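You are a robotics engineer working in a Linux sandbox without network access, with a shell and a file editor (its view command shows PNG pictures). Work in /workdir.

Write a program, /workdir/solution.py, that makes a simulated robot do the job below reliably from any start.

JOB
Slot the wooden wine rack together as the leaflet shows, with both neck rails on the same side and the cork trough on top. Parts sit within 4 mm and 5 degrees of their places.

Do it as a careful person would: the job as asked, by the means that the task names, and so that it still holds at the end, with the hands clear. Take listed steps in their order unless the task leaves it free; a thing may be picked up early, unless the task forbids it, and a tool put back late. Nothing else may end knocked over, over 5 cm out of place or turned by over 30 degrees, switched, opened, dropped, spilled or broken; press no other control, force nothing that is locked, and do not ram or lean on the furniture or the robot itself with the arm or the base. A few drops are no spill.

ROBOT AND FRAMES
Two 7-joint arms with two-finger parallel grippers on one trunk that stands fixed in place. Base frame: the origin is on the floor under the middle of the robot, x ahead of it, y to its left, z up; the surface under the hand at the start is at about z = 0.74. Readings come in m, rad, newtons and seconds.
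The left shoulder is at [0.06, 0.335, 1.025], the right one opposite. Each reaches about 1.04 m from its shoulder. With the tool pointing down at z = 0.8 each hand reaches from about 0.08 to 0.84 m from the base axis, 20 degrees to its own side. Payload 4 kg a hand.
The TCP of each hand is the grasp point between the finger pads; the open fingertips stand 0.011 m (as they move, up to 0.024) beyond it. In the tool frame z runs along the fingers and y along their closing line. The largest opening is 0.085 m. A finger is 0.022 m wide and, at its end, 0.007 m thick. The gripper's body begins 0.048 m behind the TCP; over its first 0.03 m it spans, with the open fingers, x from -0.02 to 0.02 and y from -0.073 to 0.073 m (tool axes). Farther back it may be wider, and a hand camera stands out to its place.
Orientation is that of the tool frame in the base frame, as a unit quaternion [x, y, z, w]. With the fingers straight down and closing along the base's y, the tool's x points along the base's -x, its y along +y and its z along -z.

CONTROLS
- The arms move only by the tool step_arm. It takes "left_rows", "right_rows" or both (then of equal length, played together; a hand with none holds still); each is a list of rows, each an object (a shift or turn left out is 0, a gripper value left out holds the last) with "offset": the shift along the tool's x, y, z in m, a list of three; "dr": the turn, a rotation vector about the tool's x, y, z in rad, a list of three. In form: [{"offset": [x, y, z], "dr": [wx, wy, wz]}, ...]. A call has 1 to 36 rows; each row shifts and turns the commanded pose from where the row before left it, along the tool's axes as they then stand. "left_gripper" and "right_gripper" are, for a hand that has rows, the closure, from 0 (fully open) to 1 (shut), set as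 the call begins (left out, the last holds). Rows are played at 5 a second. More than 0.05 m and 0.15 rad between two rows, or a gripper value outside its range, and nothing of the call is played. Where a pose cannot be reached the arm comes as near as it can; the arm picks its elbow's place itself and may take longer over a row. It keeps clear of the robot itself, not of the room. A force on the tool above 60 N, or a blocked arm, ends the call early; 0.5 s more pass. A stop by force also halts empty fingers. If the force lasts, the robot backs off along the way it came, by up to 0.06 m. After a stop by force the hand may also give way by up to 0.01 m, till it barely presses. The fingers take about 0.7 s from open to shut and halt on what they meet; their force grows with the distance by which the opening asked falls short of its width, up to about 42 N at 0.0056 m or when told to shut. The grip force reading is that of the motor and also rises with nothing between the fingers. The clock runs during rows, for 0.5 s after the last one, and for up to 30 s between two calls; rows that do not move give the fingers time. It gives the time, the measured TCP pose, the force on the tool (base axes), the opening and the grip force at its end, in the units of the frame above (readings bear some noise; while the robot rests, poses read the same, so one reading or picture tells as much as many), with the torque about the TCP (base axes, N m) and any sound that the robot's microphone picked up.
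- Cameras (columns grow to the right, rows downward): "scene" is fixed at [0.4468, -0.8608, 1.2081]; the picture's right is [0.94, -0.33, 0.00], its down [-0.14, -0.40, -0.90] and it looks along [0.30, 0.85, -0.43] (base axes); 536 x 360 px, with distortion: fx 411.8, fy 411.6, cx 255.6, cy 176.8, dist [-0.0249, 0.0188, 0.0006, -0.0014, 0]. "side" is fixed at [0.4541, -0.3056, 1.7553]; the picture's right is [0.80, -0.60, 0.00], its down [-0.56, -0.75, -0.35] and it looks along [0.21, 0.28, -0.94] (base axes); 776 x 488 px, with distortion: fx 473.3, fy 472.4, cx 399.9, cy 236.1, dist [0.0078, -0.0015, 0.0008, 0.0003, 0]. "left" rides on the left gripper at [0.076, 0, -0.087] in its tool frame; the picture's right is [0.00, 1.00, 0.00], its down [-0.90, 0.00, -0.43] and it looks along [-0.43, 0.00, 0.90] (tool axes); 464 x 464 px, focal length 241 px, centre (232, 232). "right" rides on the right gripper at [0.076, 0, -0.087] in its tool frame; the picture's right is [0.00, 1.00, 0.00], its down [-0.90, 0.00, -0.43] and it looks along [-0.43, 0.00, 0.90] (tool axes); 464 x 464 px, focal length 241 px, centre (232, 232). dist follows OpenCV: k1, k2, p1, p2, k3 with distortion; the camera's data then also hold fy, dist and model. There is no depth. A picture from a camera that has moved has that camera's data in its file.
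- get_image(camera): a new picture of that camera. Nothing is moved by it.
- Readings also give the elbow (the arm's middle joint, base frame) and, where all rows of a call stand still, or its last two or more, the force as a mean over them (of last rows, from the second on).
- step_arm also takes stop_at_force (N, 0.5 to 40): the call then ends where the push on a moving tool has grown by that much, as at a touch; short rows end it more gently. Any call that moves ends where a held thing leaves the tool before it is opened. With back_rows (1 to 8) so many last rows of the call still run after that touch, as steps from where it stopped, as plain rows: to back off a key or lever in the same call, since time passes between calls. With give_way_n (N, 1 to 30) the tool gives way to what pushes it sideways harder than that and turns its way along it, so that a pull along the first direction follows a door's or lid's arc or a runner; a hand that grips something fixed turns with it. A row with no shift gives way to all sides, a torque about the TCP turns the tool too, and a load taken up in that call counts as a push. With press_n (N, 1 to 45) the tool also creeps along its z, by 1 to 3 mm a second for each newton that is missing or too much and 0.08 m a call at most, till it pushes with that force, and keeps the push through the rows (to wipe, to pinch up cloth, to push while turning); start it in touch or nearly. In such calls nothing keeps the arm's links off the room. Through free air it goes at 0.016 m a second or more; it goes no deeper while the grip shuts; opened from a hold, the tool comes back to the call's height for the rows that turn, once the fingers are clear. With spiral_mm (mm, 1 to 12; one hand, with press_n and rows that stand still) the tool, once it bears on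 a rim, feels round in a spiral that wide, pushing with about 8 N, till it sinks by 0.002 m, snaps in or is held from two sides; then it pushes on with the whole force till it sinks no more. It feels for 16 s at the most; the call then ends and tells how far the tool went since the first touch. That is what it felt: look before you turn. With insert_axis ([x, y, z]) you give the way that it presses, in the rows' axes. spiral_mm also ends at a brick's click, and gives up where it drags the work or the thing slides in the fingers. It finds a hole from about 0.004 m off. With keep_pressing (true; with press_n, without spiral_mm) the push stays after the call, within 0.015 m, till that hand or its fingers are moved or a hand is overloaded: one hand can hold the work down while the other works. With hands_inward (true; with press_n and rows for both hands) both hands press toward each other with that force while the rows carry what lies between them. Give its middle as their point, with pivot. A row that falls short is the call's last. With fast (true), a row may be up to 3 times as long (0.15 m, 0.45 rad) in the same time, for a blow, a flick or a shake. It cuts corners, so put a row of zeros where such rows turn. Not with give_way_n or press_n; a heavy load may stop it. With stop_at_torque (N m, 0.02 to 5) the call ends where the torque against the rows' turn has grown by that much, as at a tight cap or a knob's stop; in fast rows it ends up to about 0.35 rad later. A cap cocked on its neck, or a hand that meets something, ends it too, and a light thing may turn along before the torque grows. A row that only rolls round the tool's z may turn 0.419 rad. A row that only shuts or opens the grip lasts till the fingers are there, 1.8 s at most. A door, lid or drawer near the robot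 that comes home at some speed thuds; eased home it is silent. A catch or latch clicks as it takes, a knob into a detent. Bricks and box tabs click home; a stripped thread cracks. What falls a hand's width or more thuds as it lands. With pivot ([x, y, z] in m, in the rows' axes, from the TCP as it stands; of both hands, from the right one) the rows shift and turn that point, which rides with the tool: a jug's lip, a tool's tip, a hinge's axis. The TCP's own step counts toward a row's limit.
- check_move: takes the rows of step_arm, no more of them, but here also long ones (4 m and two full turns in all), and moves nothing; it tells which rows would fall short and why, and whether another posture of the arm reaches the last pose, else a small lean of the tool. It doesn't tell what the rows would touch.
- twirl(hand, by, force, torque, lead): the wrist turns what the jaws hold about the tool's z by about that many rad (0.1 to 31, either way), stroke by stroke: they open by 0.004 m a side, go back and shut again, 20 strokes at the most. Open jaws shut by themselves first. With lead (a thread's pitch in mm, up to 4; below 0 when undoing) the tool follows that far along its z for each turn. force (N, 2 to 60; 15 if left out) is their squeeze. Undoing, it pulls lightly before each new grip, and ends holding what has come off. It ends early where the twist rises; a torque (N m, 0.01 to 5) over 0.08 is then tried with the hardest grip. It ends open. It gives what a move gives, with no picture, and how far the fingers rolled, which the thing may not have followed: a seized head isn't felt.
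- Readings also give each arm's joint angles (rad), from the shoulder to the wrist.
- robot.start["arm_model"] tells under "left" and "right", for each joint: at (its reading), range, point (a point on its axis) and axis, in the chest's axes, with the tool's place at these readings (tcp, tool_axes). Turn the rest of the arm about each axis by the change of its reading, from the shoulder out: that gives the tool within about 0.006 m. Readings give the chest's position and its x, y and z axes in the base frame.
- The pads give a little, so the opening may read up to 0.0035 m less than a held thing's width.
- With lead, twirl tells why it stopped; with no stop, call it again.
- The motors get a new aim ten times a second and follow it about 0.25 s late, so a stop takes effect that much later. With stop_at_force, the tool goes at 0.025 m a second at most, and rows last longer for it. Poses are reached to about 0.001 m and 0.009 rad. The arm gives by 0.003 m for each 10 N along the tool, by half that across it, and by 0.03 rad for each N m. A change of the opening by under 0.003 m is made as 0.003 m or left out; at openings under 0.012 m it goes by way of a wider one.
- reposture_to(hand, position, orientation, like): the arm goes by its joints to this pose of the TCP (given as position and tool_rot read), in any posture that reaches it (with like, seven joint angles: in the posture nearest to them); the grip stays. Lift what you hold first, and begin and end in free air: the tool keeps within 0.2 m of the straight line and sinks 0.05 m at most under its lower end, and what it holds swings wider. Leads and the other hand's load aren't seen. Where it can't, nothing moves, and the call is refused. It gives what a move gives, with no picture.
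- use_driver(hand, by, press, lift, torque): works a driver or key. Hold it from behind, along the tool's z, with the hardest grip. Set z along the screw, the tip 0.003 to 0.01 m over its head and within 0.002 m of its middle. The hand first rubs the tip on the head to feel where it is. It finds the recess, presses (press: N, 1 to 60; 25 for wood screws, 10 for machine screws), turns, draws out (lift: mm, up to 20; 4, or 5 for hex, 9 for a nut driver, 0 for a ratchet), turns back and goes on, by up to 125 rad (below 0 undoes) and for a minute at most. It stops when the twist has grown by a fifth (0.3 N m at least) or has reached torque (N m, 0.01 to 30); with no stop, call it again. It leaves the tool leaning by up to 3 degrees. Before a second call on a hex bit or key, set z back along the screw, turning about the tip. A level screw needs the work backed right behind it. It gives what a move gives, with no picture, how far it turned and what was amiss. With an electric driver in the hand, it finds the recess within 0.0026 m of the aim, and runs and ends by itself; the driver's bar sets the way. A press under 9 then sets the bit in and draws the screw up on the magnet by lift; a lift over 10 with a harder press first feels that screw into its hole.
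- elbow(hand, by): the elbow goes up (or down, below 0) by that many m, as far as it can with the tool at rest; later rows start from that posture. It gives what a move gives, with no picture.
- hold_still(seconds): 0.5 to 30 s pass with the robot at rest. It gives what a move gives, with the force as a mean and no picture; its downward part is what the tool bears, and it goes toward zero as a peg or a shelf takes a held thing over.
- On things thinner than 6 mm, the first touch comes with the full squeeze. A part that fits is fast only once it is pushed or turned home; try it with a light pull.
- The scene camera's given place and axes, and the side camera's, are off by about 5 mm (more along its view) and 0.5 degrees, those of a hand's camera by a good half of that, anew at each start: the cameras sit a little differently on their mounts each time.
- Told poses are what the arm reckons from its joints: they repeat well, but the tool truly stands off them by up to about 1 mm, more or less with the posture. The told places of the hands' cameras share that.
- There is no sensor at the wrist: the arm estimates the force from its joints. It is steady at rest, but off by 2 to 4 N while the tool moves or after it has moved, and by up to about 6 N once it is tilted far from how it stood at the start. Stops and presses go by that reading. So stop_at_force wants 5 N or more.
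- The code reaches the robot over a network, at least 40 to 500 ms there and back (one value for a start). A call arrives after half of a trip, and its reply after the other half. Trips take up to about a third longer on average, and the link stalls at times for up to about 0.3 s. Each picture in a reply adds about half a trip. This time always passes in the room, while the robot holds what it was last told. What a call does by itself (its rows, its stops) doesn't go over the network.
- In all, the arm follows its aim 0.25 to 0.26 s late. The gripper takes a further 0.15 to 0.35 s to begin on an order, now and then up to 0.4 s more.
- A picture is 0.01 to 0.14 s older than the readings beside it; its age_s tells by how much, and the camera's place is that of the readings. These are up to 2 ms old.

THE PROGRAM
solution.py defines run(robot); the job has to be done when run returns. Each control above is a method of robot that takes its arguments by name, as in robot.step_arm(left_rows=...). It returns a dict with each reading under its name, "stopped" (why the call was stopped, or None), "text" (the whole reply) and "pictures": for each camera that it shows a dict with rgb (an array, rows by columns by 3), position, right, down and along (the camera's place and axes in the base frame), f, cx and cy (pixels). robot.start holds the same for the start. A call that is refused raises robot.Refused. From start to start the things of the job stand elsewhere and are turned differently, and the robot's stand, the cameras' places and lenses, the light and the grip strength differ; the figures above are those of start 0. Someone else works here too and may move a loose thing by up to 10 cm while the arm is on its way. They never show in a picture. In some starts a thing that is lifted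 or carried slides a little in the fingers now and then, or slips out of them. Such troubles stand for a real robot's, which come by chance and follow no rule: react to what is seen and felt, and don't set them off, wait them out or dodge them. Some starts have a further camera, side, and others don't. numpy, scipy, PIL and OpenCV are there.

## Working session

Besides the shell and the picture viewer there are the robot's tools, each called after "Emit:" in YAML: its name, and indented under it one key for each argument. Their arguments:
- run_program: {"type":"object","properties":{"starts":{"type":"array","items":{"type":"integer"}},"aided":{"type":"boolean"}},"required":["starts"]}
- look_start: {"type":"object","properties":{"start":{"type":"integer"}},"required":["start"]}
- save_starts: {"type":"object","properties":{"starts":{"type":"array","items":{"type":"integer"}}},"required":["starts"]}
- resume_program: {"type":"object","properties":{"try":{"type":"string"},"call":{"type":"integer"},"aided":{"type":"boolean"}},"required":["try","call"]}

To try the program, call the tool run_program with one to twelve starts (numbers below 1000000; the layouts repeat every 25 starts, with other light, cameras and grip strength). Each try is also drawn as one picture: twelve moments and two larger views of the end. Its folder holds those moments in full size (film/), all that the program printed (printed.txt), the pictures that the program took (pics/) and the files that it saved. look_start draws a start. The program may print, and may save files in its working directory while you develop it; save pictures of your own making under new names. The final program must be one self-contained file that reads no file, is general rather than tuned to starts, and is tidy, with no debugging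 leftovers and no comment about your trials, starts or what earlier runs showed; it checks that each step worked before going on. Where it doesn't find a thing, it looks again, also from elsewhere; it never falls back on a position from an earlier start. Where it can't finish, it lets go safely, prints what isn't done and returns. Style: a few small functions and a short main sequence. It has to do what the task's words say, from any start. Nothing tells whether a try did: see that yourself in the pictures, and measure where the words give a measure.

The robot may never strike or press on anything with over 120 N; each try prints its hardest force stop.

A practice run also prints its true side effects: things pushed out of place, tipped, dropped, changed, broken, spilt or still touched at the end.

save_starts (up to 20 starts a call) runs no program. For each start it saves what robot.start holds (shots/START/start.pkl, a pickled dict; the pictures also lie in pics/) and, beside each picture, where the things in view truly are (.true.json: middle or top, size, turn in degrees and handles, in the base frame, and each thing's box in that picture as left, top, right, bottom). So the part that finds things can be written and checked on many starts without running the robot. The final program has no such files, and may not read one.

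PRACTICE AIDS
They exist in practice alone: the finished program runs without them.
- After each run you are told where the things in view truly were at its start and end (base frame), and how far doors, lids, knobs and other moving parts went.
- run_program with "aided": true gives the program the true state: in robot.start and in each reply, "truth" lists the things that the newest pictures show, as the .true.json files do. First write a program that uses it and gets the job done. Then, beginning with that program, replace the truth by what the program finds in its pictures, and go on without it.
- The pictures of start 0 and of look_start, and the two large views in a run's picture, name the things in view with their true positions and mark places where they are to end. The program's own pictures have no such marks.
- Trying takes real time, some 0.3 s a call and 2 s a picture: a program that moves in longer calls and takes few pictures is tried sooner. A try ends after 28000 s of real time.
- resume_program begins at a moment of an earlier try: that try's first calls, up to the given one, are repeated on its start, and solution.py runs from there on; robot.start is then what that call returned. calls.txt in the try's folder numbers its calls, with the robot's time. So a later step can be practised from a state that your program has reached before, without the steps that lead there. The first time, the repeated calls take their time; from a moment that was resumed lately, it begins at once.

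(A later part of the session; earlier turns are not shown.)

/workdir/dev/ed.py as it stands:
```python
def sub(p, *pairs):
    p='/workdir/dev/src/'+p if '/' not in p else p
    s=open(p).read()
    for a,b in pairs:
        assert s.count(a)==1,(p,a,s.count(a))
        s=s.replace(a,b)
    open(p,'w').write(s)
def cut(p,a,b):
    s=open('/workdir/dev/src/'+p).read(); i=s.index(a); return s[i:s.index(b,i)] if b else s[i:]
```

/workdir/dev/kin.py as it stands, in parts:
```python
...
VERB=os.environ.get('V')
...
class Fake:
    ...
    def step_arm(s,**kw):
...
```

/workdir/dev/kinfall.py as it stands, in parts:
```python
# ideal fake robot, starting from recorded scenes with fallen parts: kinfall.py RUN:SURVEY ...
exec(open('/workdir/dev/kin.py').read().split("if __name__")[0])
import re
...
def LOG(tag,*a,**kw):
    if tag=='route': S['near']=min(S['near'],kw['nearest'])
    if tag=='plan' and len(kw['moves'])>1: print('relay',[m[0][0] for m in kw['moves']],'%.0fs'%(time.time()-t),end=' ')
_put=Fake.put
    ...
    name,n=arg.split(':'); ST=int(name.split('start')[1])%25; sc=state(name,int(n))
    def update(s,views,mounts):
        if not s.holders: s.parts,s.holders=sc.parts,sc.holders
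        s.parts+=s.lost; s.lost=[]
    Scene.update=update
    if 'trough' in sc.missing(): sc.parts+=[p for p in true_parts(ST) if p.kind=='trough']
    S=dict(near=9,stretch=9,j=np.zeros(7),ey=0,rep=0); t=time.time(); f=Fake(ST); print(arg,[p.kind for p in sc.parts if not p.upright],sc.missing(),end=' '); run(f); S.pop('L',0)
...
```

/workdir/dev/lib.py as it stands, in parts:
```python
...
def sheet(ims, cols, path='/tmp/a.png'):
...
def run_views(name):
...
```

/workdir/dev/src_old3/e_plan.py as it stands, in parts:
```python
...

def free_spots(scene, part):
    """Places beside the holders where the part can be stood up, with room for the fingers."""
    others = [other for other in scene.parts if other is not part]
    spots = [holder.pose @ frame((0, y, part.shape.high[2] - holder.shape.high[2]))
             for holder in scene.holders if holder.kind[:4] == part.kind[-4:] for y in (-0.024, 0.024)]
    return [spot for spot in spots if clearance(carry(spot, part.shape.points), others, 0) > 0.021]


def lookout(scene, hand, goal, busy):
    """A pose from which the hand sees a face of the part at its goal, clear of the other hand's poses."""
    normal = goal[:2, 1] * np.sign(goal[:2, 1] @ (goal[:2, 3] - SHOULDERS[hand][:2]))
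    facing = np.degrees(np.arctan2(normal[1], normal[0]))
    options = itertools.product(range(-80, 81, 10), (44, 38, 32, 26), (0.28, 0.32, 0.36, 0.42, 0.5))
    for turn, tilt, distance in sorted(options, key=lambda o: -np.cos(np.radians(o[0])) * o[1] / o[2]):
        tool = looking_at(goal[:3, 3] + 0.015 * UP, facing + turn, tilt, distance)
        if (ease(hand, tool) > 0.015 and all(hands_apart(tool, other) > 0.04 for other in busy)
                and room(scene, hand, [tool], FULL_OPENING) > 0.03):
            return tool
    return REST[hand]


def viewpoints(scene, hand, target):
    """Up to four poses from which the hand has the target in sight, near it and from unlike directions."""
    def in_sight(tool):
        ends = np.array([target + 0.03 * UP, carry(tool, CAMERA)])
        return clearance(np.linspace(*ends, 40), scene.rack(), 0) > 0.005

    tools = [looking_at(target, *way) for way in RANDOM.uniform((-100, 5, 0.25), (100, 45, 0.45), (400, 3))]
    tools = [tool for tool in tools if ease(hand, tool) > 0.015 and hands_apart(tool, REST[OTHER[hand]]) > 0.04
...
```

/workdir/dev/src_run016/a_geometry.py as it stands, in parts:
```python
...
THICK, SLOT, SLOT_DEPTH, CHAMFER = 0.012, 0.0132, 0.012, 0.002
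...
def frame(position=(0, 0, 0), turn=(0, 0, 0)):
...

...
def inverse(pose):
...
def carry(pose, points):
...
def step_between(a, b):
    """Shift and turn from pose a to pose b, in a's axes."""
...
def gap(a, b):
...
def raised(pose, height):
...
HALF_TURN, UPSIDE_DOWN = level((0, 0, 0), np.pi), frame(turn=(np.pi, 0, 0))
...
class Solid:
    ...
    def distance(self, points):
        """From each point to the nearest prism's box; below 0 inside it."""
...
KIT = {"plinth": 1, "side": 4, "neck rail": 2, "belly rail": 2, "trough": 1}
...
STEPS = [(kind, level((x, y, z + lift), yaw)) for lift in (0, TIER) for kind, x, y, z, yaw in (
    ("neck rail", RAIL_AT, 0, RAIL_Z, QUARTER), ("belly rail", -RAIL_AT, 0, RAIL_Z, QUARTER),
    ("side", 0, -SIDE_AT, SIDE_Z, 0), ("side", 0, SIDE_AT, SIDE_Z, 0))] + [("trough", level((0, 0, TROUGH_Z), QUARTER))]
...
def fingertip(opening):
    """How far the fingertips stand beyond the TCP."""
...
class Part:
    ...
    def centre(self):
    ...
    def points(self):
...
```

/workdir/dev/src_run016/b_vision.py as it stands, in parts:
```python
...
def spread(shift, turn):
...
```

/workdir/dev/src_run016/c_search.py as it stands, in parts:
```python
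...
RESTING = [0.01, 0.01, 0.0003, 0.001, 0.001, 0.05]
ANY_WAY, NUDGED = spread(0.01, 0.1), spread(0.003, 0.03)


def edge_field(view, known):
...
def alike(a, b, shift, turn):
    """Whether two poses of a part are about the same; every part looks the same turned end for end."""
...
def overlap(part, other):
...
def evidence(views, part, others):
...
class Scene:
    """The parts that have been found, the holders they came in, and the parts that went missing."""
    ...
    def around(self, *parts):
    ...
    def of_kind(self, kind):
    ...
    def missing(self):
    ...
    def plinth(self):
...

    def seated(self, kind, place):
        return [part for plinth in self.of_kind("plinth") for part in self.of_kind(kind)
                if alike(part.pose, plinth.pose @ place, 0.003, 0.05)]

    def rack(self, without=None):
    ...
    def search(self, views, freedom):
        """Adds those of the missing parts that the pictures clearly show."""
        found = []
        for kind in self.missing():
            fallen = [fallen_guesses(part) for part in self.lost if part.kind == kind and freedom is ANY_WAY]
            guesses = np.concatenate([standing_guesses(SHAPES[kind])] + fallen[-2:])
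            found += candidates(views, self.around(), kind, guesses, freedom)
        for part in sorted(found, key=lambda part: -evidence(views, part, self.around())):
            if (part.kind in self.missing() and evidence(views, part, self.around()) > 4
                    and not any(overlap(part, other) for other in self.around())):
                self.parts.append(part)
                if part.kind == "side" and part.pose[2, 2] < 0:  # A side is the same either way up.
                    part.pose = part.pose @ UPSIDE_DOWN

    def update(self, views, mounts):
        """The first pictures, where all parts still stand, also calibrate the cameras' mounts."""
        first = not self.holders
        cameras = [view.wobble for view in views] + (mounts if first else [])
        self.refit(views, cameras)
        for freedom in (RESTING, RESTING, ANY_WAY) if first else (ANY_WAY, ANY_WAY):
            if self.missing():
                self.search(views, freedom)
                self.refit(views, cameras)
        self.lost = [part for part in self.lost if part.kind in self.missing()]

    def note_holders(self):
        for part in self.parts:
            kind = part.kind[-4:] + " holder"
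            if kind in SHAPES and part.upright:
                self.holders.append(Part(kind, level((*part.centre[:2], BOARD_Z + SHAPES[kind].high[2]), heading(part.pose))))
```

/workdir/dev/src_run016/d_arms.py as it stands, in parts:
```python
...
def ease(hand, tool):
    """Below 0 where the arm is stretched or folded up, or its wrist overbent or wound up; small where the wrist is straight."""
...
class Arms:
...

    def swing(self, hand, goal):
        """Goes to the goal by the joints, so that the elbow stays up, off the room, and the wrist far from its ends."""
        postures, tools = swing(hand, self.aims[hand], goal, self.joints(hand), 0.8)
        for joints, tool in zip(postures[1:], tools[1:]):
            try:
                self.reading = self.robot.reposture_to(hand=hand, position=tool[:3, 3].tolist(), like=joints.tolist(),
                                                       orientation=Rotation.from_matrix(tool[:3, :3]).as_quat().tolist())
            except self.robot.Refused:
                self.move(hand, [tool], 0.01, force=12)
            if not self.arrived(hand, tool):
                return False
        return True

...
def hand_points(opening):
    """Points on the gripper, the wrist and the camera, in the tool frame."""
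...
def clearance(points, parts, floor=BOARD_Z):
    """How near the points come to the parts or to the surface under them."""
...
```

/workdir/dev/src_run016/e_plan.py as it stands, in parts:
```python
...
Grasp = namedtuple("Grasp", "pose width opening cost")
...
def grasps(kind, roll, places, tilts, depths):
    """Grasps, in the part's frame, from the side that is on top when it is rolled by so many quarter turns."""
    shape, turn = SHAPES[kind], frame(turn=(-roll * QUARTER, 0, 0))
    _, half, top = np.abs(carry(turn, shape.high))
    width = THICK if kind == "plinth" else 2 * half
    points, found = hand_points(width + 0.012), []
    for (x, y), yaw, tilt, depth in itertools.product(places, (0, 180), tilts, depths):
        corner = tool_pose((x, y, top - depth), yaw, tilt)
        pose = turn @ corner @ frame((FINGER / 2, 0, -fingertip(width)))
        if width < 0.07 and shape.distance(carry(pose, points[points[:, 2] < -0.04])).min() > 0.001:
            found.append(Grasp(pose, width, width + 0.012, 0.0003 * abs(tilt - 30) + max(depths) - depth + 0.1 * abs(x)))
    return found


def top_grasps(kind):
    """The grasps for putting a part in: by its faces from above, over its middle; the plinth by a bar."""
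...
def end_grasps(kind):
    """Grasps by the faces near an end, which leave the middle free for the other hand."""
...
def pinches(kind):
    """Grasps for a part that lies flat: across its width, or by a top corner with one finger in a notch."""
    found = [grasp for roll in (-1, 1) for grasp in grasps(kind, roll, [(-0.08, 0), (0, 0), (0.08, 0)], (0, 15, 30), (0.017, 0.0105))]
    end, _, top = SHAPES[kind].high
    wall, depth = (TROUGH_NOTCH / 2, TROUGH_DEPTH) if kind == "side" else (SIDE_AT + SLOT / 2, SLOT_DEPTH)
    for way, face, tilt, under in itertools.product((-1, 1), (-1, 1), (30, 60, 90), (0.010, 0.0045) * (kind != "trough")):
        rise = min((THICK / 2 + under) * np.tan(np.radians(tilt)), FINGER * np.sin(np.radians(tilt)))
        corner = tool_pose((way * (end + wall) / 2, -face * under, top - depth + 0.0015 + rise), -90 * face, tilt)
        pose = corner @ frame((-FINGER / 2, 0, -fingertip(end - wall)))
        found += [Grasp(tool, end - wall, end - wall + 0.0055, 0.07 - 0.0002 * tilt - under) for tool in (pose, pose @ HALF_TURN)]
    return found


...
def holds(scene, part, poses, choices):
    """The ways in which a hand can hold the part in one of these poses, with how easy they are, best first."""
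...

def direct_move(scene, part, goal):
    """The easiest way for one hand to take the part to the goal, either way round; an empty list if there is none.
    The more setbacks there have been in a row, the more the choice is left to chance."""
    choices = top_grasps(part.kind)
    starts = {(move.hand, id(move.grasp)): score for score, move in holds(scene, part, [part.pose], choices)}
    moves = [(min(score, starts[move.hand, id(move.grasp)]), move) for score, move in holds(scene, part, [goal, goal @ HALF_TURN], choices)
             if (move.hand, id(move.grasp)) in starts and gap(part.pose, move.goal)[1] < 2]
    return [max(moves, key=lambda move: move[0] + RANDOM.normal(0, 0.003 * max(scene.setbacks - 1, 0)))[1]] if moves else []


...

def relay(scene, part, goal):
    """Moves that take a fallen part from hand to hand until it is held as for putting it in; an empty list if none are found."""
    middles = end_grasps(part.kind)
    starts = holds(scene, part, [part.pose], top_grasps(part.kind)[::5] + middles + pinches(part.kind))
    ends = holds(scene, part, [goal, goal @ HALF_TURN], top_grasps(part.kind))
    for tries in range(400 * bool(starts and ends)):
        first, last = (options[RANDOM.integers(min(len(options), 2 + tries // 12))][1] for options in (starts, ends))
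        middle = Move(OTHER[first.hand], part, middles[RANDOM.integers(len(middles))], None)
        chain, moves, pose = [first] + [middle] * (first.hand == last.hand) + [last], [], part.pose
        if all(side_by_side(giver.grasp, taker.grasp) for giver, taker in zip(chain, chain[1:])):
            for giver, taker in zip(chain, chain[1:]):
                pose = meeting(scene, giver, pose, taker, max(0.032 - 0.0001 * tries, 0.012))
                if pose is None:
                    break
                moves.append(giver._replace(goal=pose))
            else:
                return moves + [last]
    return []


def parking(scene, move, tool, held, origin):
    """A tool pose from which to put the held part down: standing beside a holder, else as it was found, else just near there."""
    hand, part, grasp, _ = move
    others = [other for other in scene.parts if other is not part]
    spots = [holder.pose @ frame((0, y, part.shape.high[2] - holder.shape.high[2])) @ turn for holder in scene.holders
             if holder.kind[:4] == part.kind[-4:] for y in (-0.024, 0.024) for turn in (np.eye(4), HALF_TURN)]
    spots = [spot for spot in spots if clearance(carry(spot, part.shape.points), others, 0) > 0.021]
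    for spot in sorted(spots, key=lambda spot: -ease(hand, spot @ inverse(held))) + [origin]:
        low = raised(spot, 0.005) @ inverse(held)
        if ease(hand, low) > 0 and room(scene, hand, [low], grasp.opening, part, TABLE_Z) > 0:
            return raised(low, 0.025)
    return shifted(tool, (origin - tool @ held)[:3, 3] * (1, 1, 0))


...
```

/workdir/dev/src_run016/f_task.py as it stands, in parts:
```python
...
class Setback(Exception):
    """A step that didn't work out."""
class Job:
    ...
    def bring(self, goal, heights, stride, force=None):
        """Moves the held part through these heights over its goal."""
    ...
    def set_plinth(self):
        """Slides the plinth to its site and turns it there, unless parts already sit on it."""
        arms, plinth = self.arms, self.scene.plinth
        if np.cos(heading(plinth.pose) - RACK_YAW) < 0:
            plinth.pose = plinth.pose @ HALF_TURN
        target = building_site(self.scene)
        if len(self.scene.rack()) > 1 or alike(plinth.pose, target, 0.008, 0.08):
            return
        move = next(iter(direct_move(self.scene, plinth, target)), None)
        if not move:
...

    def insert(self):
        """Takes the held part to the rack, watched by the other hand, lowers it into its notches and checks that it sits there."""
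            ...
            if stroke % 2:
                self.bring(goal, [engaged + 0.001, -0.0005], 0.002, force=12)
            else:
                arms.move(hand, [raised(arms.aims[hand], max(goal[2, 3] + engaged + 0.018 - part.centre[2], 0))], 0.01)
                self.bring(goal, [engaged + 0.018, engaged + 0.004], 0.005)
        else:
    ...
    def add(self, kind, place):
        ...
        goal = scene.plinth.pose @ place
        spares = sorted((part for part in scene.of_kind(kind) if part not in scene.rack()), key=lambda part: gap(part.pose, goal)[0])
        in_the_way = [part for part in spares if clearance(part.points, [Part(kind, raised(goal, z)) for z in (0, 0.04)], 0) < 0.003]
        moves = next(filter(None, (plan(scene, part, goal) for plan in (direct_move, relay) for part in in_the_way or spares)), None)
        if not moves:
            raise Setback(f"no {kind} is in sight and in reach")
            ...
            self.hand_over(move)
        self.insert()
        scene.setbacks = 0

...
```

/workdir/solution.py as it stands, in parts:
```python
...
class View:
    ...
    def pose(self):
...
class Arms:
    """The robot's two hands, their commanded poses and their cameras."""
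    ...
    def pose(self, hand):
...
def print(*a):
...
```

```bash
cd /workdir; s(){ awk -v a=$2 -v b=$3 '{n=$1; sub("#","",n)} (n+0>=a && n+0<=b)' runs/$1/log.txt | cut -c1-${4:-230}; }; s 017_start103 344 361; echo; s 017_start122 427 464 | grep -v "route\|repo"|tail -22; s 017_start122 520 527; echo; grep -h "stroke=" runs/01[5-7]_*/log.txt | awk '{print $3}' | sort | uniq -c
```

```text
  344 t791 repo r n0 [555.2 -306.7 990.0|45.1 -34.8 -169.0] F[-2.3, -0.1, 4.7] o85.2 g0 e[0.22, -0.39, 1.41] j[-0.7, 1.1, 1.6]
  345 t794 repo r n0 [530.1 -292.8 921.2|60.2 -44.1 179.9] F[-3.7, 1.7, 3.6] o85.2 g0 e[0.25, -0.41, 1.39] j[-1.1, 0.9, 2.3]
#345 route up=0.09 down=0.033 nearest=0.021
  346 t796 step l n4 [678.3 350.9 883.0|1.8 -10.0 180.0] F[1.5, -0.4, -1.4] o12.0 g25 e[0.35, 0.35, 1.33] j[0.0, 0.9, -0.0]
  347 t798 repo l n0 [642.0 -107.6 883.2|-29.4 -10.0 179.7] F[0.6, 0.5, -0.9] o12.0 g25 e[0.36, 0.12, 1.24] j[0.0, 1.2, -0.2]
  348 t800 step l n3 [641.9 -107.8 850.1|-29.4 -10.0 179.5] F[-0.1, 0.2, -2.2] o12.0 g24 e[0.36, 0.11, 1.23] j[0.1, 1.2, -0.2]
#350 measure belly rail [636.3 -103.8 837.5|150.6 0.0 0.1] 0.87(135)/0.91(356) plinth [679.1 -30.2 768.2|60.4 0.2 0.1] 0.68(454)/0.73(582) held=[0.4, -0.6, 0.0, -3.2, 3.1, 1.6]
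#350 stroke stroke=0 off=[1.1, 0.3, 46.1, -1.2, 2.2, 3.6] rack=[np.float64(14.4), np.float64(8.6)]
  351 t802 step l n2 [641.8 -107.8 850.1|-29.4 -10.0 179.5] F[0.1, 0.0, -2.2] o12.0 g25 e[0.36, 0.11, 1.23] j[0.1, 1.2, -0.2]
  352 t804 step l n5 [642.4 -108.2 831.8|-29.4 -10.0 179.5] F[-1.2, -0.4, -1.7] o12.0 g25 e[0.36, 0.11, 1.22] j[0.1, 1.1, -0.2]
#354 measure belly rail [636.8 -104.3 819.4|150.7 0.0 0.1] 0.88(135)/0.88(342) plinth [679.1 -30.3 768.2|60.5 0.1 0.1] 0.72(369)/0.73(562) held=[-0.1, 0.1, 0.2, 1.0, 0.7, 0.5]
#354 stroke stroke=1 off=[0.5, 0.3, 28.0, 0.0, 3.1, 2.7] rack=[np.float64(13.9), np.float64(6.4)]
  355 t808 step l n16 [643.0 -108.3 804.3|-29.4 -10.0 179.5] F[-0.9, 0.8, -2.2] o12.0 g25 e[0.37, 0.11, 1.21] j[0.1, 1.1, -0.2]
#357 measure belly rail [637.5 -104.2 791.4|150.6 -0.0 0.3] 0.88(132)/0.92(293) plinth [679.3 -30.2 768.2|60.6 0.1 0.1] 0.68(268)/0.53(458) held=[0.0, -0.2, -0.5, 2.0, -0.9, -1.4]
#357 stroke stroke=2 off=[0.0, 0.1, 0.0, 2.0, 2.5, 0.6] rack=[np.float64(10.0), np.float64(3.6)]
  358 t811 step l n1 [643.1 -108.4 803.8|-29.9 -10.0 179.6] F[-1.4, 1.3, -1.4] o23.6 g0 e[0.37, 0.11, 1.21] j[0.1, 1.1, -0.2]
  359 t812 step l n5 [633.4 -102.3 873.0|-29.9 -10.0 179.6] F[0.5, 0.2, -0.1] o23.6 g0 e[0.35, 0.12, 1.25] j[0.1, 1.2, -0.2]
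#361 seated belly rail [637.3 -104.3 791.2|150.4 -0.0 -0.1] 0.96(236)/0.92(346) plinth [679.1 -30.4 768.1|60.5 0.1 0.1] 0.87(489)/0.90(340) off=[0.0, -0.1, -0.2, -3.6, 1.8, -2.2]
#361 plan moves=[('right', [-0.0, 0.0, 0.043, 3.067, -0.0, 0.68])]
#361 make way
#361 route up=0.0 down=0.0 nearest=0.027

#441 stroke stroke=0 off=[-1.2, 0.6, 44.8, -12.8, -10.8, -4.2] rack=[np.float64(14.4), np.float64(11.2)]
  442 t1012 step r n2 [656.4 -149.3 859.8|-30.0 -14.7 179.8] F[1.8, -1.6, -1.0] o11.9 g23 e[0.34, -0.22, 1.32] j[0.2, 0.9, -1.1]
  443 t1013 step r n6 [656.4 -150.7 843.7|-29.6 -14.3 -179.4] F[-0.3, -1.0, 1.6] o11.9 g23 e[0.34, -0.22, 1.31] j[0.2, 0.8, -1.0]
#445 measure belly rail [653.1 -148.5 817.5|-29.6 -5.3 -0.3] 0.86(145)/0.94(362) plinth [695.4 -74.7 766.5|60.1 0.3 0.2] 0.95(205)/0.85(591) held=[0.5, -0.1, -1.2, -1.3, -91.5, 1.6]
#445 stroke stroke=1 off=[0.0, -0.3, 27.5, 0.1, -94.6, 5.5] rack=[np.float64(14.1), np.float64(10.6)]
  446 t1018 step r n28 [658.1 -151.6 841.7|-29.9 -9.2 -179.4] F[-0.1, -2.0, 1.1] o11.9 g23 e[0.36, -0.23, 1.3] j[0.2, 0.9, -1.0]stopped in row 19 (right hand): the force on the tool changed by as much as was asked; the commanded p
#448 measure belly rail [653.4 -148.4 814.8|-30.0 -7.0 -0.5] 0.88(140)/0.98(337) plinth [695.6 -74.6 766.6|60.1 0.3 0.2] 0.96(205)/0.84(590) held=[0.5, 0.2, -1.1, -3.4, -119.2, -2.6]
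#448 stroke stroke=2 off=[0.1, -0.3, 24.8, -3.3, -124.6, -1.7] rack=[np.float64(14.3), np.float64(10.4)]
  449 t1020 step r n3 [659.0 -151.5 859.1|-30.0 -8.7 -179.3] F[-1.0, -3.3, -0.9] o11.9 g23 e[0.36, -0.24, 1.31] j[0.2, 1.0, -1.0]
  450 t1023 step r n12 [660.7 -153.2 843.9|-29.8 -1.9 -179.4] F[-0.8, -0.2, 0.2] o11.9 g23 e[0.38, -0.25, 1.28] j[0.1, 1.1, -0.9]
#452 measure belly rail [653.7 -148.8 816.9|-29.9 -5.7 -0.4] 0.89(142)/0.95(370) plinth [695.6 -74.8 766.5|60.0 0.3 0.2] 0.83(256)/0.83(589) held=[0.8, -0.2, -1.1, 1.0, -106.7, -0.9]
#452 stroke stroke=3 off=[0.5, -0.3, 26.9, -1.0, -102.7, 1.4] rack=[np.float64(13.9), np.float64(10.8)]
  453 t1029 step r n30 [662.7 -154.0 842.5|-29.8 4.0 -179.4] F[0.6, -1.0, -0.8] o11.9 g23 e[0.4, -0.26, 1.26] j[0.1, 1.2, -0.8]stopped in row 21 (right hand): the force on the tool changed by as much as was asked; the commanded po
#455 measure belly rail [654.1 -148.7 814.6|-29.9 -6.8 -0.3] 0.81(146)/0.97(329) plinth [695.9 -74.8 766.2|60.1 0.3 0.2] 0.81(262)/0.83(591) held=[0.9, 0.1, -1.9, 0.7, -120.2, -2.5]
#455 stroke stroke=4 off=[0.5, -0.2, 24.9, -0.1, -121.1, -1.7] rack=[np.float64(14.0), np.float64(11.1)]
  456 t1030 step r n3 [662.7 -154.3 858.8|-29.9 4.2 -179.3] F[-0.2, -2.6, 0.3] o11.9 g23 e[0.4, -0.27, 1.27] j[0.0, 1.3, -0.8]
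  457 t1033 step r n12 [665.4 -156.2 844.4|-29.7 11.0 -179.4] F[-1.3, -1.4, 1.0] o11.9 g23 e[0.42, -0.28, 1.23] j[-0.0, 1.4, -0.8]
#459 measure belly rail [654.1 -149.0 816.7|-29.9 -5.3 -0.1] 0.88(138)/0.95(343) plinth [695.8 -74.8 766.1|60.1 0.4 0.2] 0.72(265)/0.83(591) held=[0.0, 0.3, -1.2, 3.7, -97.3, -0.7]
#459 stroke stroke=5 off=[0.7, -0.5, 27.1, 4.2, -95.8, -0.5] rack=[np.float64(13.3), np.float64(11.7)]
  460 t1038 step r n29 [667.4 -156.7 841.8|-29.8 16.5 -179.4] F[-0.2, 0.3, 0.4] o11.9 g23 e[0.44, -0.28, 1.19] j[-0.0, 1.6, -0.7]stopped in row 20 (right hand): the force on the tool changed by as much as was asked; the commanded 
#462 measure belly rail [653.4 -148.4 818.5|-29.7 -4.5 0.6] 0.68(130)/0.46(318) plinth [695.9 -74.7 765.9|60.1 0.4 0.1] 0.68(249)/0.84(592) held=[-0.3, -0.4, 3.0, 13.0, -82.1, 4.9]
  463 t1043 step r n3 [667.4 -157.1 886.8|-29.8 16.6 -179.4] F[1.3, -0.5, -2.0] o11.9 g23 e[0.44, -0.28, 1.2] j[-0.0, 1.7, -0.8]
  520 t1184 repo l n0 [668.2 115.4 985.6|-66.9 -27.0 168.8] F[-2.0, 0.7, 1.5] o84.8 g0 e[0.36, 0.31, 1.32] j[-0.5, 1.3, 1.2]
  521 t1187 repo l n0 [685.5 38.4 890.6|-99.9 -44.0 180.0] F[-3.5, -0.1, 1.9] o84.8 g0 e[0.43, 0.3, 1.22] j[-0.8, 1.3, 1.8]
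#521 route up=0.03 down=0.012 nearest=0.019
  522 t1188 step r n2 [641.3 -154.3 872.6|-27.8 -30.0 -180.0] F[0.8, -1.7, -4.0] o11.9 g23 e[0.3, -0.2, 1.35] j[0.7, 0.7, -1.5]
  523 t1190 repo r n0 [652.9 -147.5 873.1|-30.1 -25.0 179.8] F[-0.2, -1.5, -0.2] o11.9 g23 e[0.31, -0.2, 1.33] j[0.5, 0.8, -1.3]
  524 t1190 step r n2 [652.6 -147.8 860.0|-30.1 -25.0 179.8] F[-0.7, -1.5, 2.1] o11.9 g23 e[0.32, -0.2, 1.33] j[0.5, 0.7, -1.4]
#526 measure belly rail [652.2 -147.6 834.9|-30.2 -1.9 -0.9] 0.85(151)/0.97(363) plinth [691.3 -69.2 765.9|58.4 0.2 0.2] 0.26(195)/0.34(602) held=[-0.3, -0.1, -0.4, -9.7, -35.2, -2.3]
#526 stroke stroke=0 off=[7.6, -2.5, 45.7, -10.7, -35.7, 24.2] rack=[np.float64(-2.2), np.float64(-2.9)]
#526 make way
#526 route up=0.0 down=0.0 nearest=0.057
  527 t1194 repo l n0 [668.2 115.0 985.5|-66.4 -26.9 168.7] F[-0.4, 2.7, -0.2] o84.8 g0 e[0.36, 0.3, 1.32] j[-0.5, 1.4, 1.2]

    106 stroke=0
    103 stroke=1
    102 stroke=2
     16 stroke=3
     16 stroke=4
     13 stroke=5
     12 stroke=6
     12 stroke=7
     12 stroke=8
```

```bash
cd /workdir; cat > /tmp/v.py <<'EOF'
exec(open('/workdir/dev/lib.py').read())
V,_=run_views('017_start103')
ims=[cv2.resize(V[k].rgb[:,:,::-1],None,fx=1.6,fy=1.6,interpolation=cv2.INTER_CUBIC) for k in (248,249)]
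sheet(ims,2)
EOF
python3 /tmp/v.py
```

```text
(no output)
```

View /tmp/a.png

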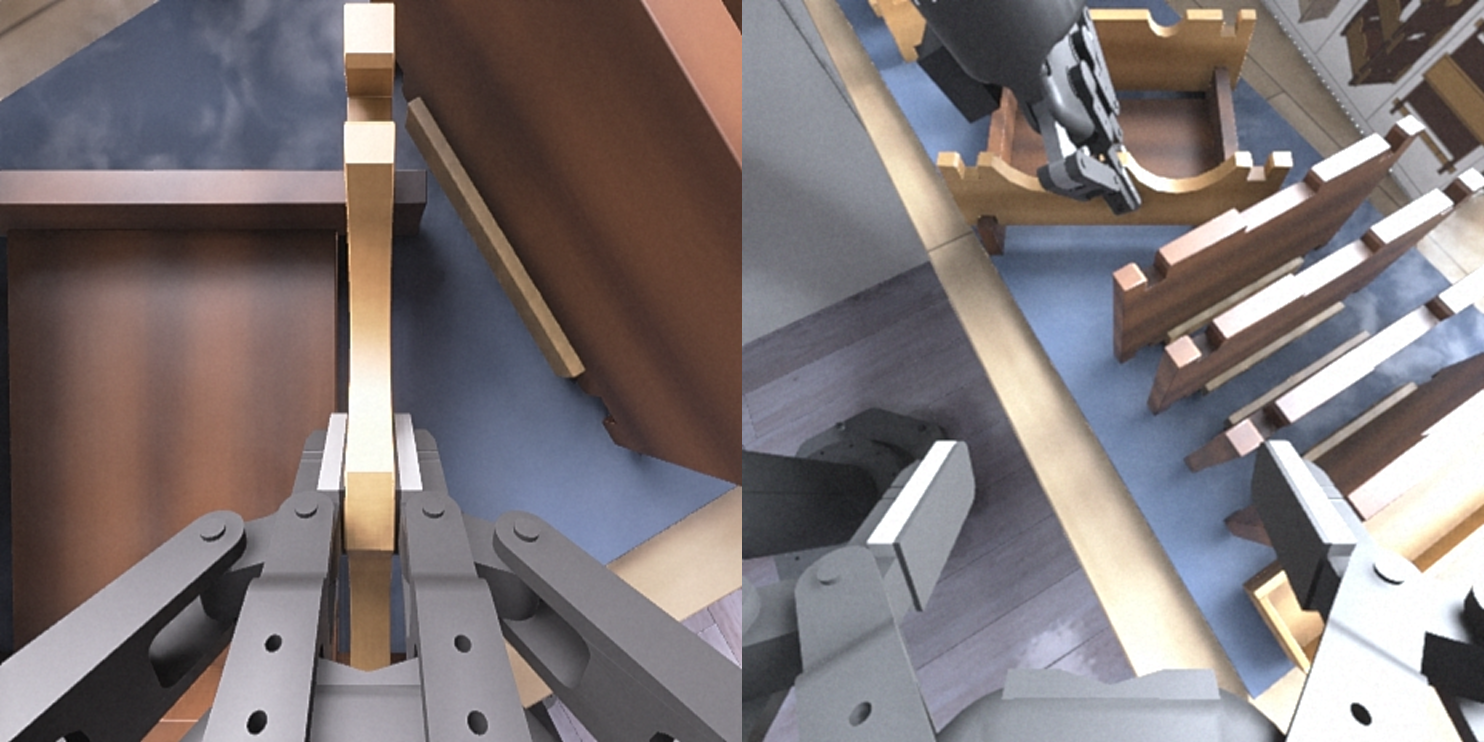

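```bash
cd /workdir; cat dev/exp.py; cat > /tmp/x1.py <<'EOF'
def run(robot):
    a=Arms(robot); h='left'; T=a.pose(h); print(np.round(T[:3,3]*1e3,1), robot.start['left_wrist_force'])
    down=(-T[2,:3]).tolist()
    r=robot.step_arm(left_rows=[{}]*3, press_n=10, spiral_mm=2, insert_axis=down)
    print(r['text'][-900:])
EOF
python3 dev/exp.py /tmp/x1.py; tail -8 solution.py
```

```text
# usage: exp.py snippet.py  -> solution.py = sources + snippet (defines run) + dev wrapper
import sys,glob
src=''.join(open(f).read() for f in sorted(glob.glob('/workdir/dev/src/[a-y]_*.py')))
open('/workdir/solution.py','w').write(src+'\n\n'+open(sys.argv[1]).read()+open('/workdir/dev/src/z_dev.py').read())
    if load and INJECT and len(_dice) < 5 and gap(self.origin, self.arms.pose(hand) @ self.held)[0] < 0.005 and self.move.grasp.width < 0.055 and _dice[0].random() < INJECT:
        _dice.append(1); h = _dice[0].uniform(0.06, 0.11)
        self.arms.move(hand, [shifted(self.arms.aims[hand], (0, _dice[0].normal(0, 0.004), h))], 0.03)
        self.arms.grip(hand, self.move.grasp.width + 0.02); self.arms.grip(hand, 0)
        raise Setback('injected drop of the %s from %.0f mm' % (load.kind, h*1e3))
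    _travel(self, hand, goal, opening, load)
Job.travel = _travel_and_drop
INJECT = 0
```

Emit:
resume_program:
  try: "017_start103"
  call: 249

```text
start 103: the program ran to its end; ended at 576 s after 1 calls; force stops 0; side effects: rack belly1 is still touched; picture: runs/018_start103/film.png
truly, at the start (base frame, m): rack plinth middle [0.71, -0.03, 0.766], turned -88.0 degrees; neck rail middle [0.676, 0.144, 0.779], turned 2.0 degrees; belly rail middle [0.672, 0.264, 0.779], turned 2.0 degrees; rack side middle [0.685, -0.201, 0.805], turned 2.0 degrees; rack side middle [0.687, -0.249, 0.805], turned 2.0 degrees; neck rail middle [0.674, 0.204, 0.779], turned 2.0 degrees; belly rail middle [0.671, 0.324, 0.779], turned 2.0 degrees; rack side middle [0.688, -0.297, 0.805], turned 2.0 degrees; rack side middle [0.689, -0.345, 0.805], turned 2.0 degrees; cork trough middle [0.691, -0.402, 0.761], turned 2.0 degrees; blue work board middle [0.691, -0.031, 0.752], turned -88.0 degrees
truly, at the end (base frame, m): rack plinth middle [0.677, -0.029, 0.766], turned -30.0 degrees; neck rail middle [0.719, 0.044, 0.789], turned -30.0 degrees; belly rail middle [0.672, 0.287, 0.767], turned 0.0 degrees; rack side middle [0.685, -0.201, 0.805], turned 2.0 degrees; rack side middle [0.687, -0.249, 0.805], turned 2.0 degrees; neck rail middle [0.674, 0.204, 0.779], turned 2.0 degrees; belly rail middle [0.634, -0.103, 0.789], turned 150.0 degrees; rack side middle [0.688, -0.297, 0.805], turned 2.0 degrees; rack side middle [0.689, -0.345, 0.805], turned 2.0 degrees; cork trough middle [0.691, -0.402, 0.761], turned 2.0 degrees; blue work board middle [0.691, -0.031, 0.752], turned -88.0 degrees; wine rack leaflet middle [1.025, -0.028,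 0.873], turned -100.0 degrees
truly, parts that move: door lever turns from 0 (shut) to 40 (open) degrees: -0 at the start, -0 to -0 on the way, -0 at the end
#0 [ 636.3 -103.9  814.8] [-1.1, -0.1, -1.7]
#1 _wrist_torque: [0.02, -0.06, -0.1]
left_opening: 0.012
left_finger_force: 24.6
left_joint angles: [0.675, 0.932, 0.01, 1.302, 0.12, 0.463, -0.243]
left_elbow: [0.3268, 0.1231, 1.2761]
right_position: [0.5272, -0.291, 0.9211]
right_tool_rot: [0.802, 0.465, 0.325, -0.188]
right_wrist_force: [-2.5, 2.2, 3.9]
right_mean force: [-2.43, 2.2, 3.61]
right_wrist_torque: [-0.42, 0.08, -0.26]
right_opening: 0.0852
right_finger_force: 0.0
right_joint angles: [-0.396, 0.496, -0.003, 2.002, -1.089, 0.89, 2.272]
right_elbow: [0.2429, -0.412, 1.3949]
left joints allow a turn about the tool's z of: [4.014, -3.665]
the left tool went since the first touch: [-0.0016, 0.001, -0.0111]
chest position: [0.0, -0.0001, 1.0248]
chest axes: [[1.0, 0.0, 0.0], [0.0, 1.0, 0.0], [0.0, 0.0, 1.0]]
stopped in row 3 (left hand): it sank and bears again, or is held from two sides; the commanded pose is now the measured one
#1 real 8 cpu 1
```

```bash
cd /workdir
cat > /tmp/e.py <<'EOF'
exec(open('/workdir/dev/ed.py').read())
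sub('d_arms.py',('''    def swing(self, hand, goal):
''','''    def feel_down(self, hand):
        """Presses lightly downward and circles, till what is held sinks into its notches."""
        down = -self.pose(hand)[2, :3]
        self.reading = self.robot.step_arm(**{hand + "_rows": [{}] * 3}, press_n=10, spiral_mm=2, insert_axis=down.tolist())
        self.aims[hand] = self.pose(hand)

    def swing(self, hand, goal):
'''))
sub('c_search.py',('''ANY_WAY, NUDGED = spread(0.01, 0.1), spread(0.003, 0.03)
''','''ANY_WAY, NUDGED = spread(0.01, 0.1), spread(0.003, 0.03)
SLOT_PLAY = [0.003, 0.005, 0.003, 0.13, 0.04, 0.04]
'''),
('''            if (part.kind in self.missing() and evidence(views, part, self.around()) > 4
                    and not any(overlap(part, other) for other in self.around())):
''','''            rests = clearance(part.points, self.around()) < 0.008 and not any(overlap(part, other) for other in self.around())
            if rests and part.kind in self.missing() and evidence(views, part, self.around()) > 4:
'''),
('''        self.lost = [part for part in self.lost if part.kind in self.missing()]
''','''        self.lost = [part for part in self.lost if part.kind in self.missing()]
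        for seat in self.seats():  # A part may be aslant in its notches for as long as another one leans on it.
            for part, turn in itertools.product(self.of_kind(seat.kind), (np.eye(4), HALF_TURN)):
                if np.all(np.abs(step_between(seat.pose @ turn, part.pose)) < SLOT_PLAY):
                    part.pose = seat.pose @ turn
'''),
('''    def seated(self, kind, place):
''','''    def seats(self):
        return [Part(kind, plinth.pose @ place) for plinth in self.of_kind("plinth") for kind, place in STEPS]

    def seated(self, kind, place):
'''))
sub('e_plan.py',('''    points, found = hand_points(width + 0.012), []
''','''    points, found = hand_points(width + 0.012), []
    pads = [[(x, y, fingertip(width) - z) for x in np.linspace(-0.01, 0.01, 11) for z in np.arange(0.001, 0.03, 0.002)]
            for y in (0.001 - width / 2, width / 2 - 0.001)]
'''),
('''        if width < 0.07 and shape.distance(carry(pose, points[points[:, 2] < -0.04])).min() > 0.001:
''','''        borne = width < 0.07 and all(shape.holds(carry(pose, pad)).sum() > 12 for pad in pads)
        if borne and shape.distance(carry(pose, points[points[:, 2] < -0.04])).min() > 0.001:
'''),
('''    found = [grasp for roll in (-1, 1) for grasp in grasps(kind, roll, [(-0.08, 0), (0, 0), (0.08, 0)], (0, 15, 30), (0.017, 0.0105))]
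''','''    places = [(x, 0) for x in (-0.095, -0.08, -0.006, 0.006, 0.08, 0.095)]
    found = [grasp for roll in (-1, 1) for grasp in grasps(kind, roll, places, (0, 15, 30), (0.017, 0.0105))]
'''),
('''def direct_move(scene, part, goal):
    """The easiest way for one hand to take the part to the goal, either way round; an empty list if there is none.
''','''def direct_move(scene, part, goals):
    """The easiest way for one hand to take the part to one of the goals; an empty list if there is none.
'''),
('holds(scene, part, [goal, goal @ HALF_TURN], choices)','holds(scene, part, goals, choices)'),
('def relay(scene, part, goal):','def relay(scene, part, goals):'),
('holds(scene, part, [goal, goal @ HALF_TURN], top_grasps','holds(scene, part, goals, top_grasps'),
(cut('e_plan.py','def parking(','''        low = raised(spot'''),'''def free_spots(scene, part):
    """Poses, either way round, in which the part can stand beside an empty holder."""
    others = [other for other in scene.parts if other is not part] + scene.seats()
    spots = [holder.pose @ frame((0, y, part.shape.high[2] - holder.shape.high[2])) for holder in scene.holders for y in (-0.024, 0.024)]
    return [pose for spot in spots for pose in (spot, spot @ HALF_TURN) if clearance(carry(spot, part.shape.points), others, 0) > 0.021]


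def next_moves(scene, kind, goal):
    """Moves that bring a part of this kind to the goal, or else take a fallen part out of the way. What lies on the rack goes first."""
    loose = sorted((part for part in scene.parts if part not in scene.rack()), key=lambda part: gap(part.pose, goal)[0])
    fallen = sorted((part for part in loose if not part.upright), key=lambda part: -part.centre[2])
    blocking = [part for part in loose if clearance(part.points, [Part(kind, raised(goal, z)) for z in (0, 0.04)], 0) < 0.002]
    on_rack = [part for part in fallen if clearance(part.points, scene.seats() + scene.rack(), 0) < 0.004]
    spares = [part for part in loose if part.kind == kind and not blocking]
    for group in on_rack, blocking, spares, fallen:
        for plan, part in itertools.product((direct_move, relay), group):
            fits = part.kind == kind and blocking in ([], [part])
            moves = plan(scene, part, [goal, goal @ HALF_TURN] if fits else free_spots(scene, part))
            if moves:
                return moves
    return []


def parking(scene, move, tool, held, origin):
    """A tool pose from which to put the held part down: standing beside a holder, else as it was found, else just near there."""
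    hand, part, grasp, _ = move
    for spot in sorted(free_spots(scene, part), key=lambda spot: -ease(hand, spot @ inverse(held))) + [origin]:
'''))
sub('f_task.py',('direct_move(self.scene, plinth, target)','direct_move(self.scene, plinth, [target, target @ HALF_TURN])'),
('''                self.bring(goal, [engaged + 0.001, -0.0005], 0.002, force=12)
''','''                self.bring(goal, [engaged + 0.001, -0.0005], 0.002, force=12)
                if 0.003 < (arms.pose(hand) @ self.held)[2, 3] - goal[2, 3] < SLOT_DEPTH + 0.003:
                    arms.feel_down(hand)
'''),
(cut('f_task.py','        spares = sorted(','        if not moves:'),'''        moves = next_moves(scene, kind, goal)
'''),
('''        self.insert()
''','''        if not alike(moves[-1].goal, goal, 0.01, 0.1):
            raise Setback(f"a {moves[0].part.kind} was in the way")
        self.insert()
'''))
sub('/workdir/dev/kinfall.py',("        s.parts+=s.lost; s.lost=[]\n","        s.parts+=s.lost; s.lost=[]; _up(s,views,mounts)\n"),("    Scene.update=update\n","    Scene.update=update; Scene.refit=lambda *a: None; Scene.search=lambda *a: None\n"))
sub('/workdir/dev/kin.py',("def update(s,views,mounts):\n","_up=Scene.update\ndef update(s,views,mounts):\n"))
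sub('/workdir/dev/mkrelay.py',("ALL='","ALL='017_start122:3 017_start122:5 017_start119:3 017_start121:2 "))
EOF
python3 /tmp/e.py; cat > /tmp/g.py <<'EOF'
exec(open('/workdir/dev/lib.py').read())
for k in KIT:
    print(k,len(top_grasps(k)),len(end_grasps(k)) if k!='plinth' else '',len(pinches(k)) if k!='plinth' else '')
for k in 'belly rail','neck rail','trough':
    print(k,sorted({round(g.pose[0,3],3) for g in pinches(k) if g.width>0.02}), sorted({round(g.pose[0,3],3) for g in end_grasps(k)}))
EOF
python3 /tmp/g.py; sed -i 's#dev/src/#dev/src_run016/#' /tmp/g.py; sed 's#dev/src/#dev/src_run016/#' dev/lib.py > /tmp/lib16.py; sed 's#/workdir/dev/lib.py#/tmp/lib16.py#' /tmp/g.py | python3 - | head -5
```

```text
plinth 168  
side 80 28 48
neck rail 82 28 184
belly rail 82 28 156
trough 74 28 144
belly rail [np.float64(-0.106), np.float64(-0.101), np.float64(-0.095), np.float64(-0.091), np.float64(-0.089), np.float64(-0.086), np.float64(-0.084), np.float64(-0.08), np.float64(-0.012), np.float64(-0.006), np.float64(-0.005), np.float64(-0.0), np.float64(0.005), np.float64(0.006), np.float64(0.012), np.float64(0.08), np.float64(0.084), np.float64(0.086), np.float64(0.089), np.float64(0.091), np.float64(0.095), np.float64(0.101), np.float64(0.106)] [np.float64(-0.096), np.float64(-0.091), np.float64(-0.087), np.float64(-0.082), np.float64(-0.078), np.float64(-0.073), np.float64(-0.069), np.float64(0.069), np.float64(0.073), np.float64(0.078), np.float64(0.082), np.float64(0.087), np.float64(0.091), np.float64(0.096)]
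neck rail [np.float64(-0.106), np.float64(-0.101), np.float64(-0.095), np.float64(-0.091), np.float64(-0.089), np.float64(-0.086), np.float64(-0.084), np.float64(-0.08), np.float64(-0.074), np.float64(-0.069), np.float64(-0.017), np.float64(-0.012), np.float64(-0.006), np.float64(-0.005), np.float64(-0.0), np.float64(0.005), np.float64(0.006), np.float64(0.012), np.float64(0.017), np.float64(0.069), np.float64(0.074), np.float64(0.08), np.float64(0.084), np.float64(0.086), np.float64(0.089), np.float64(0.091), np.float64(0.095), np.float64(0.101), np.float64(0.106)] [np.float64(-0.096), np.float64(-0.091), np.float64(-0.087), np.float64(-0.082), np.float64(-0.078), np.float64(-0.073), np.float64(-0.069), np.float64(0.069), np.float64(0.073), np.float64(0.078), np.float64(0.082), np.float64(0.087), np.float64(0.091), np.float64(0.096)]
trough [np.float64(-0.106), np.float64(-0.099), np.float64(-0.098), np.float64(-0.092), np.float64(-0.091), np.float64(-0.084), np.float64(-0.083), np.float64(-0.077), np.float64(-0.076), np.float64(-0.069), np.float64(-0.017), np.float64(-0.01), np.float64(-0.009), np.float64(-0.005), np.float64(-0.003), np.float64(-0.002), np.float64(0.002), np.float64(0.003), np.float64(0.005), np.float64(0.009), np.float64(0.01), np.float64(0.017), np.float64(0.069), np.float64(0.076), np.float64(0.077), np.float64(0.083), np.float64(0.084), np.float64(0.091), np.float64(0.092), np.float64(0.098), np.float64(0.099), np.float64(0.106)] [np.float64(-0.093), np.float64(-0.091), np.float64(-0.085), np.float64(-0.083), np.float64(-0.077), np.float64(-0.075), np.float64(-0.069), np.float64(0.069), np.float64(0.075), np.float64(0.077), np.float64(0.083), np.float64(0.085), np.float64(0.091), np.float64(0.093)]
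plinth 180  
side 80 28 48
neck rail 82 28 120
belly rail 82 28 120
trough 90 28 72
```

```bash
cd /workdir; cat > /tmp/e.py <<'EOF'
exec(open('/workdir/dev/ed.py').read())
sub('e_plan.py',('''    return [pose for spot in spots for pose in (spot, spot @ HALF_TURN) if clearance(carry(spot, part.shape.points), others, 0) > 0.021]
''','''    return [pose for spot in spots for pose in (spot, spot @ HALF_TURN)
            if all(clearance(carry(spot, part.shape.points), things, 0) > least for things, least in ((others, 0.021), (scene.holders, 0.002)))]
'''))
sub('/workdir/dev/kinfall.py',("    if tag=='plan' and len(kw['moves'])>1:","    if tag=='plan' and (len(kw['moves'])>1 or VERB):"))
EOF
python3 /tmp/e.py; (timeout 550 python3 dev/kinfall.py 017_start122:3 017_start122:4 > /tmp/kf1.txt 2>&1 &); timeout 550 python3 dev/kinfall.py 017_start122:5 017_start122:8 > /tmp/kf2.txt 2>&1; sleep 5; cat /tmp/kf1.txt /tmp/kf2.txt
```

```text
017_start122:3 ['belly rail', 'side', 'trough', 'belly rail'] [] relay ['r', 'l', 'r'] 4s relay ['l', 'r', 'l'] 17s The rack is together.
   calls 231 near=0.017 stretch=0.003 j=[0.86, 1.12, 0.0, 2.08, 1.28, 1.88, 2.4] ey=0.348 rep=115 arms=-0.011 x=0.799 33s
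017_start122:4 ['belly rail', 'side', 'trough', 'belly rail'] [] Setback: a belly rail was in the way
Setback: a side was in the way
relay ['l', 'r', 'l'] 28s The rack is together.
   calls 285 near=0.018 stretch=0.012 j=[1.13, 1.24, 0.0, 2.11, 1.23, 1.61, 2.3] ey=0.349 rep=148 arms=-0.015 x=0.783 46s
017_start122:5 ['belly rail', 'trough', 'belly rail', 'side'] [] Setback: a belly rail was in the way
relay ['r', 'l'] 29s Setback: a trough was in the way
Setback: no belly rail is in sight and in reach
Setback: no belly rail is in sight and in reach
Setback: no belly rail is in sight and in reach
Setback: no belly rail is in sight and in reach
Setback: no belly rail is in sight and in reach
Not in place: belly rail, side, side, neck rail, belly rail, side, side, trough
   calls 99 near=0.018 stretch=0.026 j=[0.87, 1.2, 0.0, 2.07, 1.94, 1.55, 2.32] ey=0.326 rep=70 arms=-0.018 x=0.753 70s
017_start122:8 ['belly rail', 'trough', 'side'] [] Setback: no belly rail is in sight and in reach
relay ['r', 'l'] 48s Setback: a trough was in the way
Setback: no belly rail is in sight and in reach
Setback: no belly rail is in sight and in reach
Setback: no belly rail is in sight and in reach
Setback: no belly rail is in sight and in reach
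Setback: no belly rail is in sight and in reach
Not in place: belly rail, side, side, neck rail, belly rail, side, side, trough
   calls 75 near=0.018 stretch=0.058 j=[0.65, 1.09, 0.0, 2.07, 2.42, 1.44, 2.47] ey=0.349 rep=55 arms=-0.007 x=0.745 90s
```

```bash
cd /workdir; cat > /tmp/e.py <<'EOF'
exec(open('/workdir/dev/ed.py').read())
sub('e_plan.py',('''    return [pose for spot in spots for pose in (spot, spot @ HALF_TURN)
            if all(clearance(carry(spot, part.shape.points), things, 0) > least for things, least in ((others, 0.021), (scene.holders, 0.002)))]
''','''    spots = [spot for spot in spots if part.shape.high[1] < THICK and clearance(carry(spot, part.shape.points), others, 0) > 0.021]
    return spots + [spot @ HALF_TURN for spot in spots]
'''),
('or by a top corner with','or by a corner with'),
('''        found += [Grasp(tool, end - wall, end - wall + 0.0055, 0.07 - 0.0002 * tilt - under) for tool in (pose, pose @ HALF_TURN)]
''','''        found += [Grasp(flip @ tool, end - wall, end - wall + 0.0055, 0.07 - 0.0002 * tilt - under)
                  for tool in (pose, pose @ HALF_TURN) for flip in (np.eye(4), UPSIDE_DOWN)]
'''))
EOF
python3 /tmp/e.py; (timeout 550 python3 dev/kinfall.py 017_start122:5 013_start20:7 > /tmp/kf1.txt 2>&1 &); timeout 550 python3 dev/kinfall.py 017_start122:8 017_start119:3 > /tmp/kf2.txt 2>&1; sleep 15; cat /tmp/kf1.txt /tmp/kf2.txt
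```

```text
017_start122:5 ['belly rail', 'trough', 'belly rail', 'side'] [] Setback: a belly rail was in the way
relay ['r', 'l'] 11s Setback: a side was in the way
relay ['l', 'r', 'l'] 33s The rack is together.
   calls 292 near=0.018 stretch=0.012 j=[1.13, 1.2, 0.0, 2.15, 1.34, 1.62, 2.41] ey=0.347 rep=149 arms=-0.015 x=0.824 51s
013_start20:7 ['side', 'side'] [] relay ['r', 'l', 'r'] 6s The rack is together.
   calls 136 near=0.018 stretch=0.026 j=[0.76, 1.08, 0.0, 2.1, 1.08, 1.78, 2.22] ey=0.35 rep=83 arms=0.005 x=0.747 26s
017_start122:8 ['belly rail', 'trough', 'side'] [] relay ['r', 'l'] 5s Setback: a side was in the way
relay ['l', 'r', 'l'] 27s The rack is together.
   calls 272 near=0.018 stretch=0.022 j=[1.14, 1.15, 0.0, 2.14, 1.25, 1.68, 2.3] ey=0.351 rep=137 arms=-0.026 x=0.824 46s
017_start119:3 ['side', 'trough'] [] relay ['r', 'l', 'r'] 7s relay ['r', 'l', 'r'] 19s The rack is together.
   calls 152 near=0.019 stretch=0.002 j=[0.88, 1.17, 0.0, 1.93, 1.29, 1.78, 2.54] ey=0.337 rep=93 arms=-0.019 x=0.735 28s
```

```bash
cd /workdir; (timeout 570 python3 dev/kin.py 0 1 2 3 4 5 6 7 8 9 10 11 12 > /tmp/k1.txt 2>&1 &); timeout 570 python3 dev/kin.py 13 14 15 16 17 18 19 20 21 22 23 24 > /tmp/k2.txt 2>&1; sleep 30; cat /tmp/k1.txt /tmp/k2.txt | paste - - | sed 's/L=\[[^]]*\]//; s/The rack is together./ok/'
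```

```text
0 ok	   calls 217 near=0.018 stretch=0.011 arms=0.059  mw=1 42s
1 ok	   calls 209 near=0.018 stretch=0.009 arms=0.06  mw=1 42s
2 ok	   calls 214 near=0.018 stretch=0.008 arms=0.049  mw=1 40s
3 ok	   calls 217 near=0.018 stretch=0.018 arms=0.059  mw=1 40s
4 ok	   calls 215 near=0.018 stretch=0.012 arms=0.043 mw=3  43s
5 ok	   calls 215 near=0.017 stretch=0.021 arms=0.058  mw=1 45s
6 ok	   calls 213 near=0.015 stretch=0.003 arms=0.057  mw=1 41s
7 ok	   calls 215 near=0.012 stretch=0.014 arms=0.062 mw=3  41s
8 ok	   calls 211 near=0.014 stretch=0.008 arms=0.045  mw=1 42s
9 ok	   calls 224 near=0.011 stretch=0.001 arms=0.062  mw=2 43s
10 ok	   calls 213 near=0.014 stretch=0.018 arms=0.062 mw=3  38s
11 ok	   calls 217 near=0.018 stretch=0.015 arms=0.035  mw=1 39s
13 ok	   calls 217 near=0.018 stretch=0.024 arms=0.059  mw=1 40s
14 ok	   calls 209 near=0.019 stretch=0.018 arms=0.062  mw=1 41s
15 ok	   calls 220 near=0.018 stretch=0.019 arms=0.058  mw=1 41s
16 ok	   calls 214 near=0.019 stretch=0.02 arms=0.067  mw=1 39s
17 ok	   calls 217 near=0.018 stretch=0.004 arms=0.036  mw=1 46s
18 ok	   calls 215 near=0.019 stretch=0.0 arms=0.058  mw=1 45s
19 ok	   calls 220 near=0.019 stretch=0.029 arms=0.058  mw=1 42s
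20 ok	   calls 218 near=0.018 stretch=0.018 arms=0.035  mw=1 41s
21 ok	   calls 216 near=-0.006 stretch=0.01 arms=0.043 mw=3  41s
22 ok	   calls 209 near=0.018 stretch=0.012 arms=0.043  mw=1 39s
23 ok	   calls 213 near=0.011 stretch=0.007 arms=0.032  mw=1 39s
24 ok	   calls 215 near=0.018 stretch=0.011 arms=0.068  mw=1 38s
```

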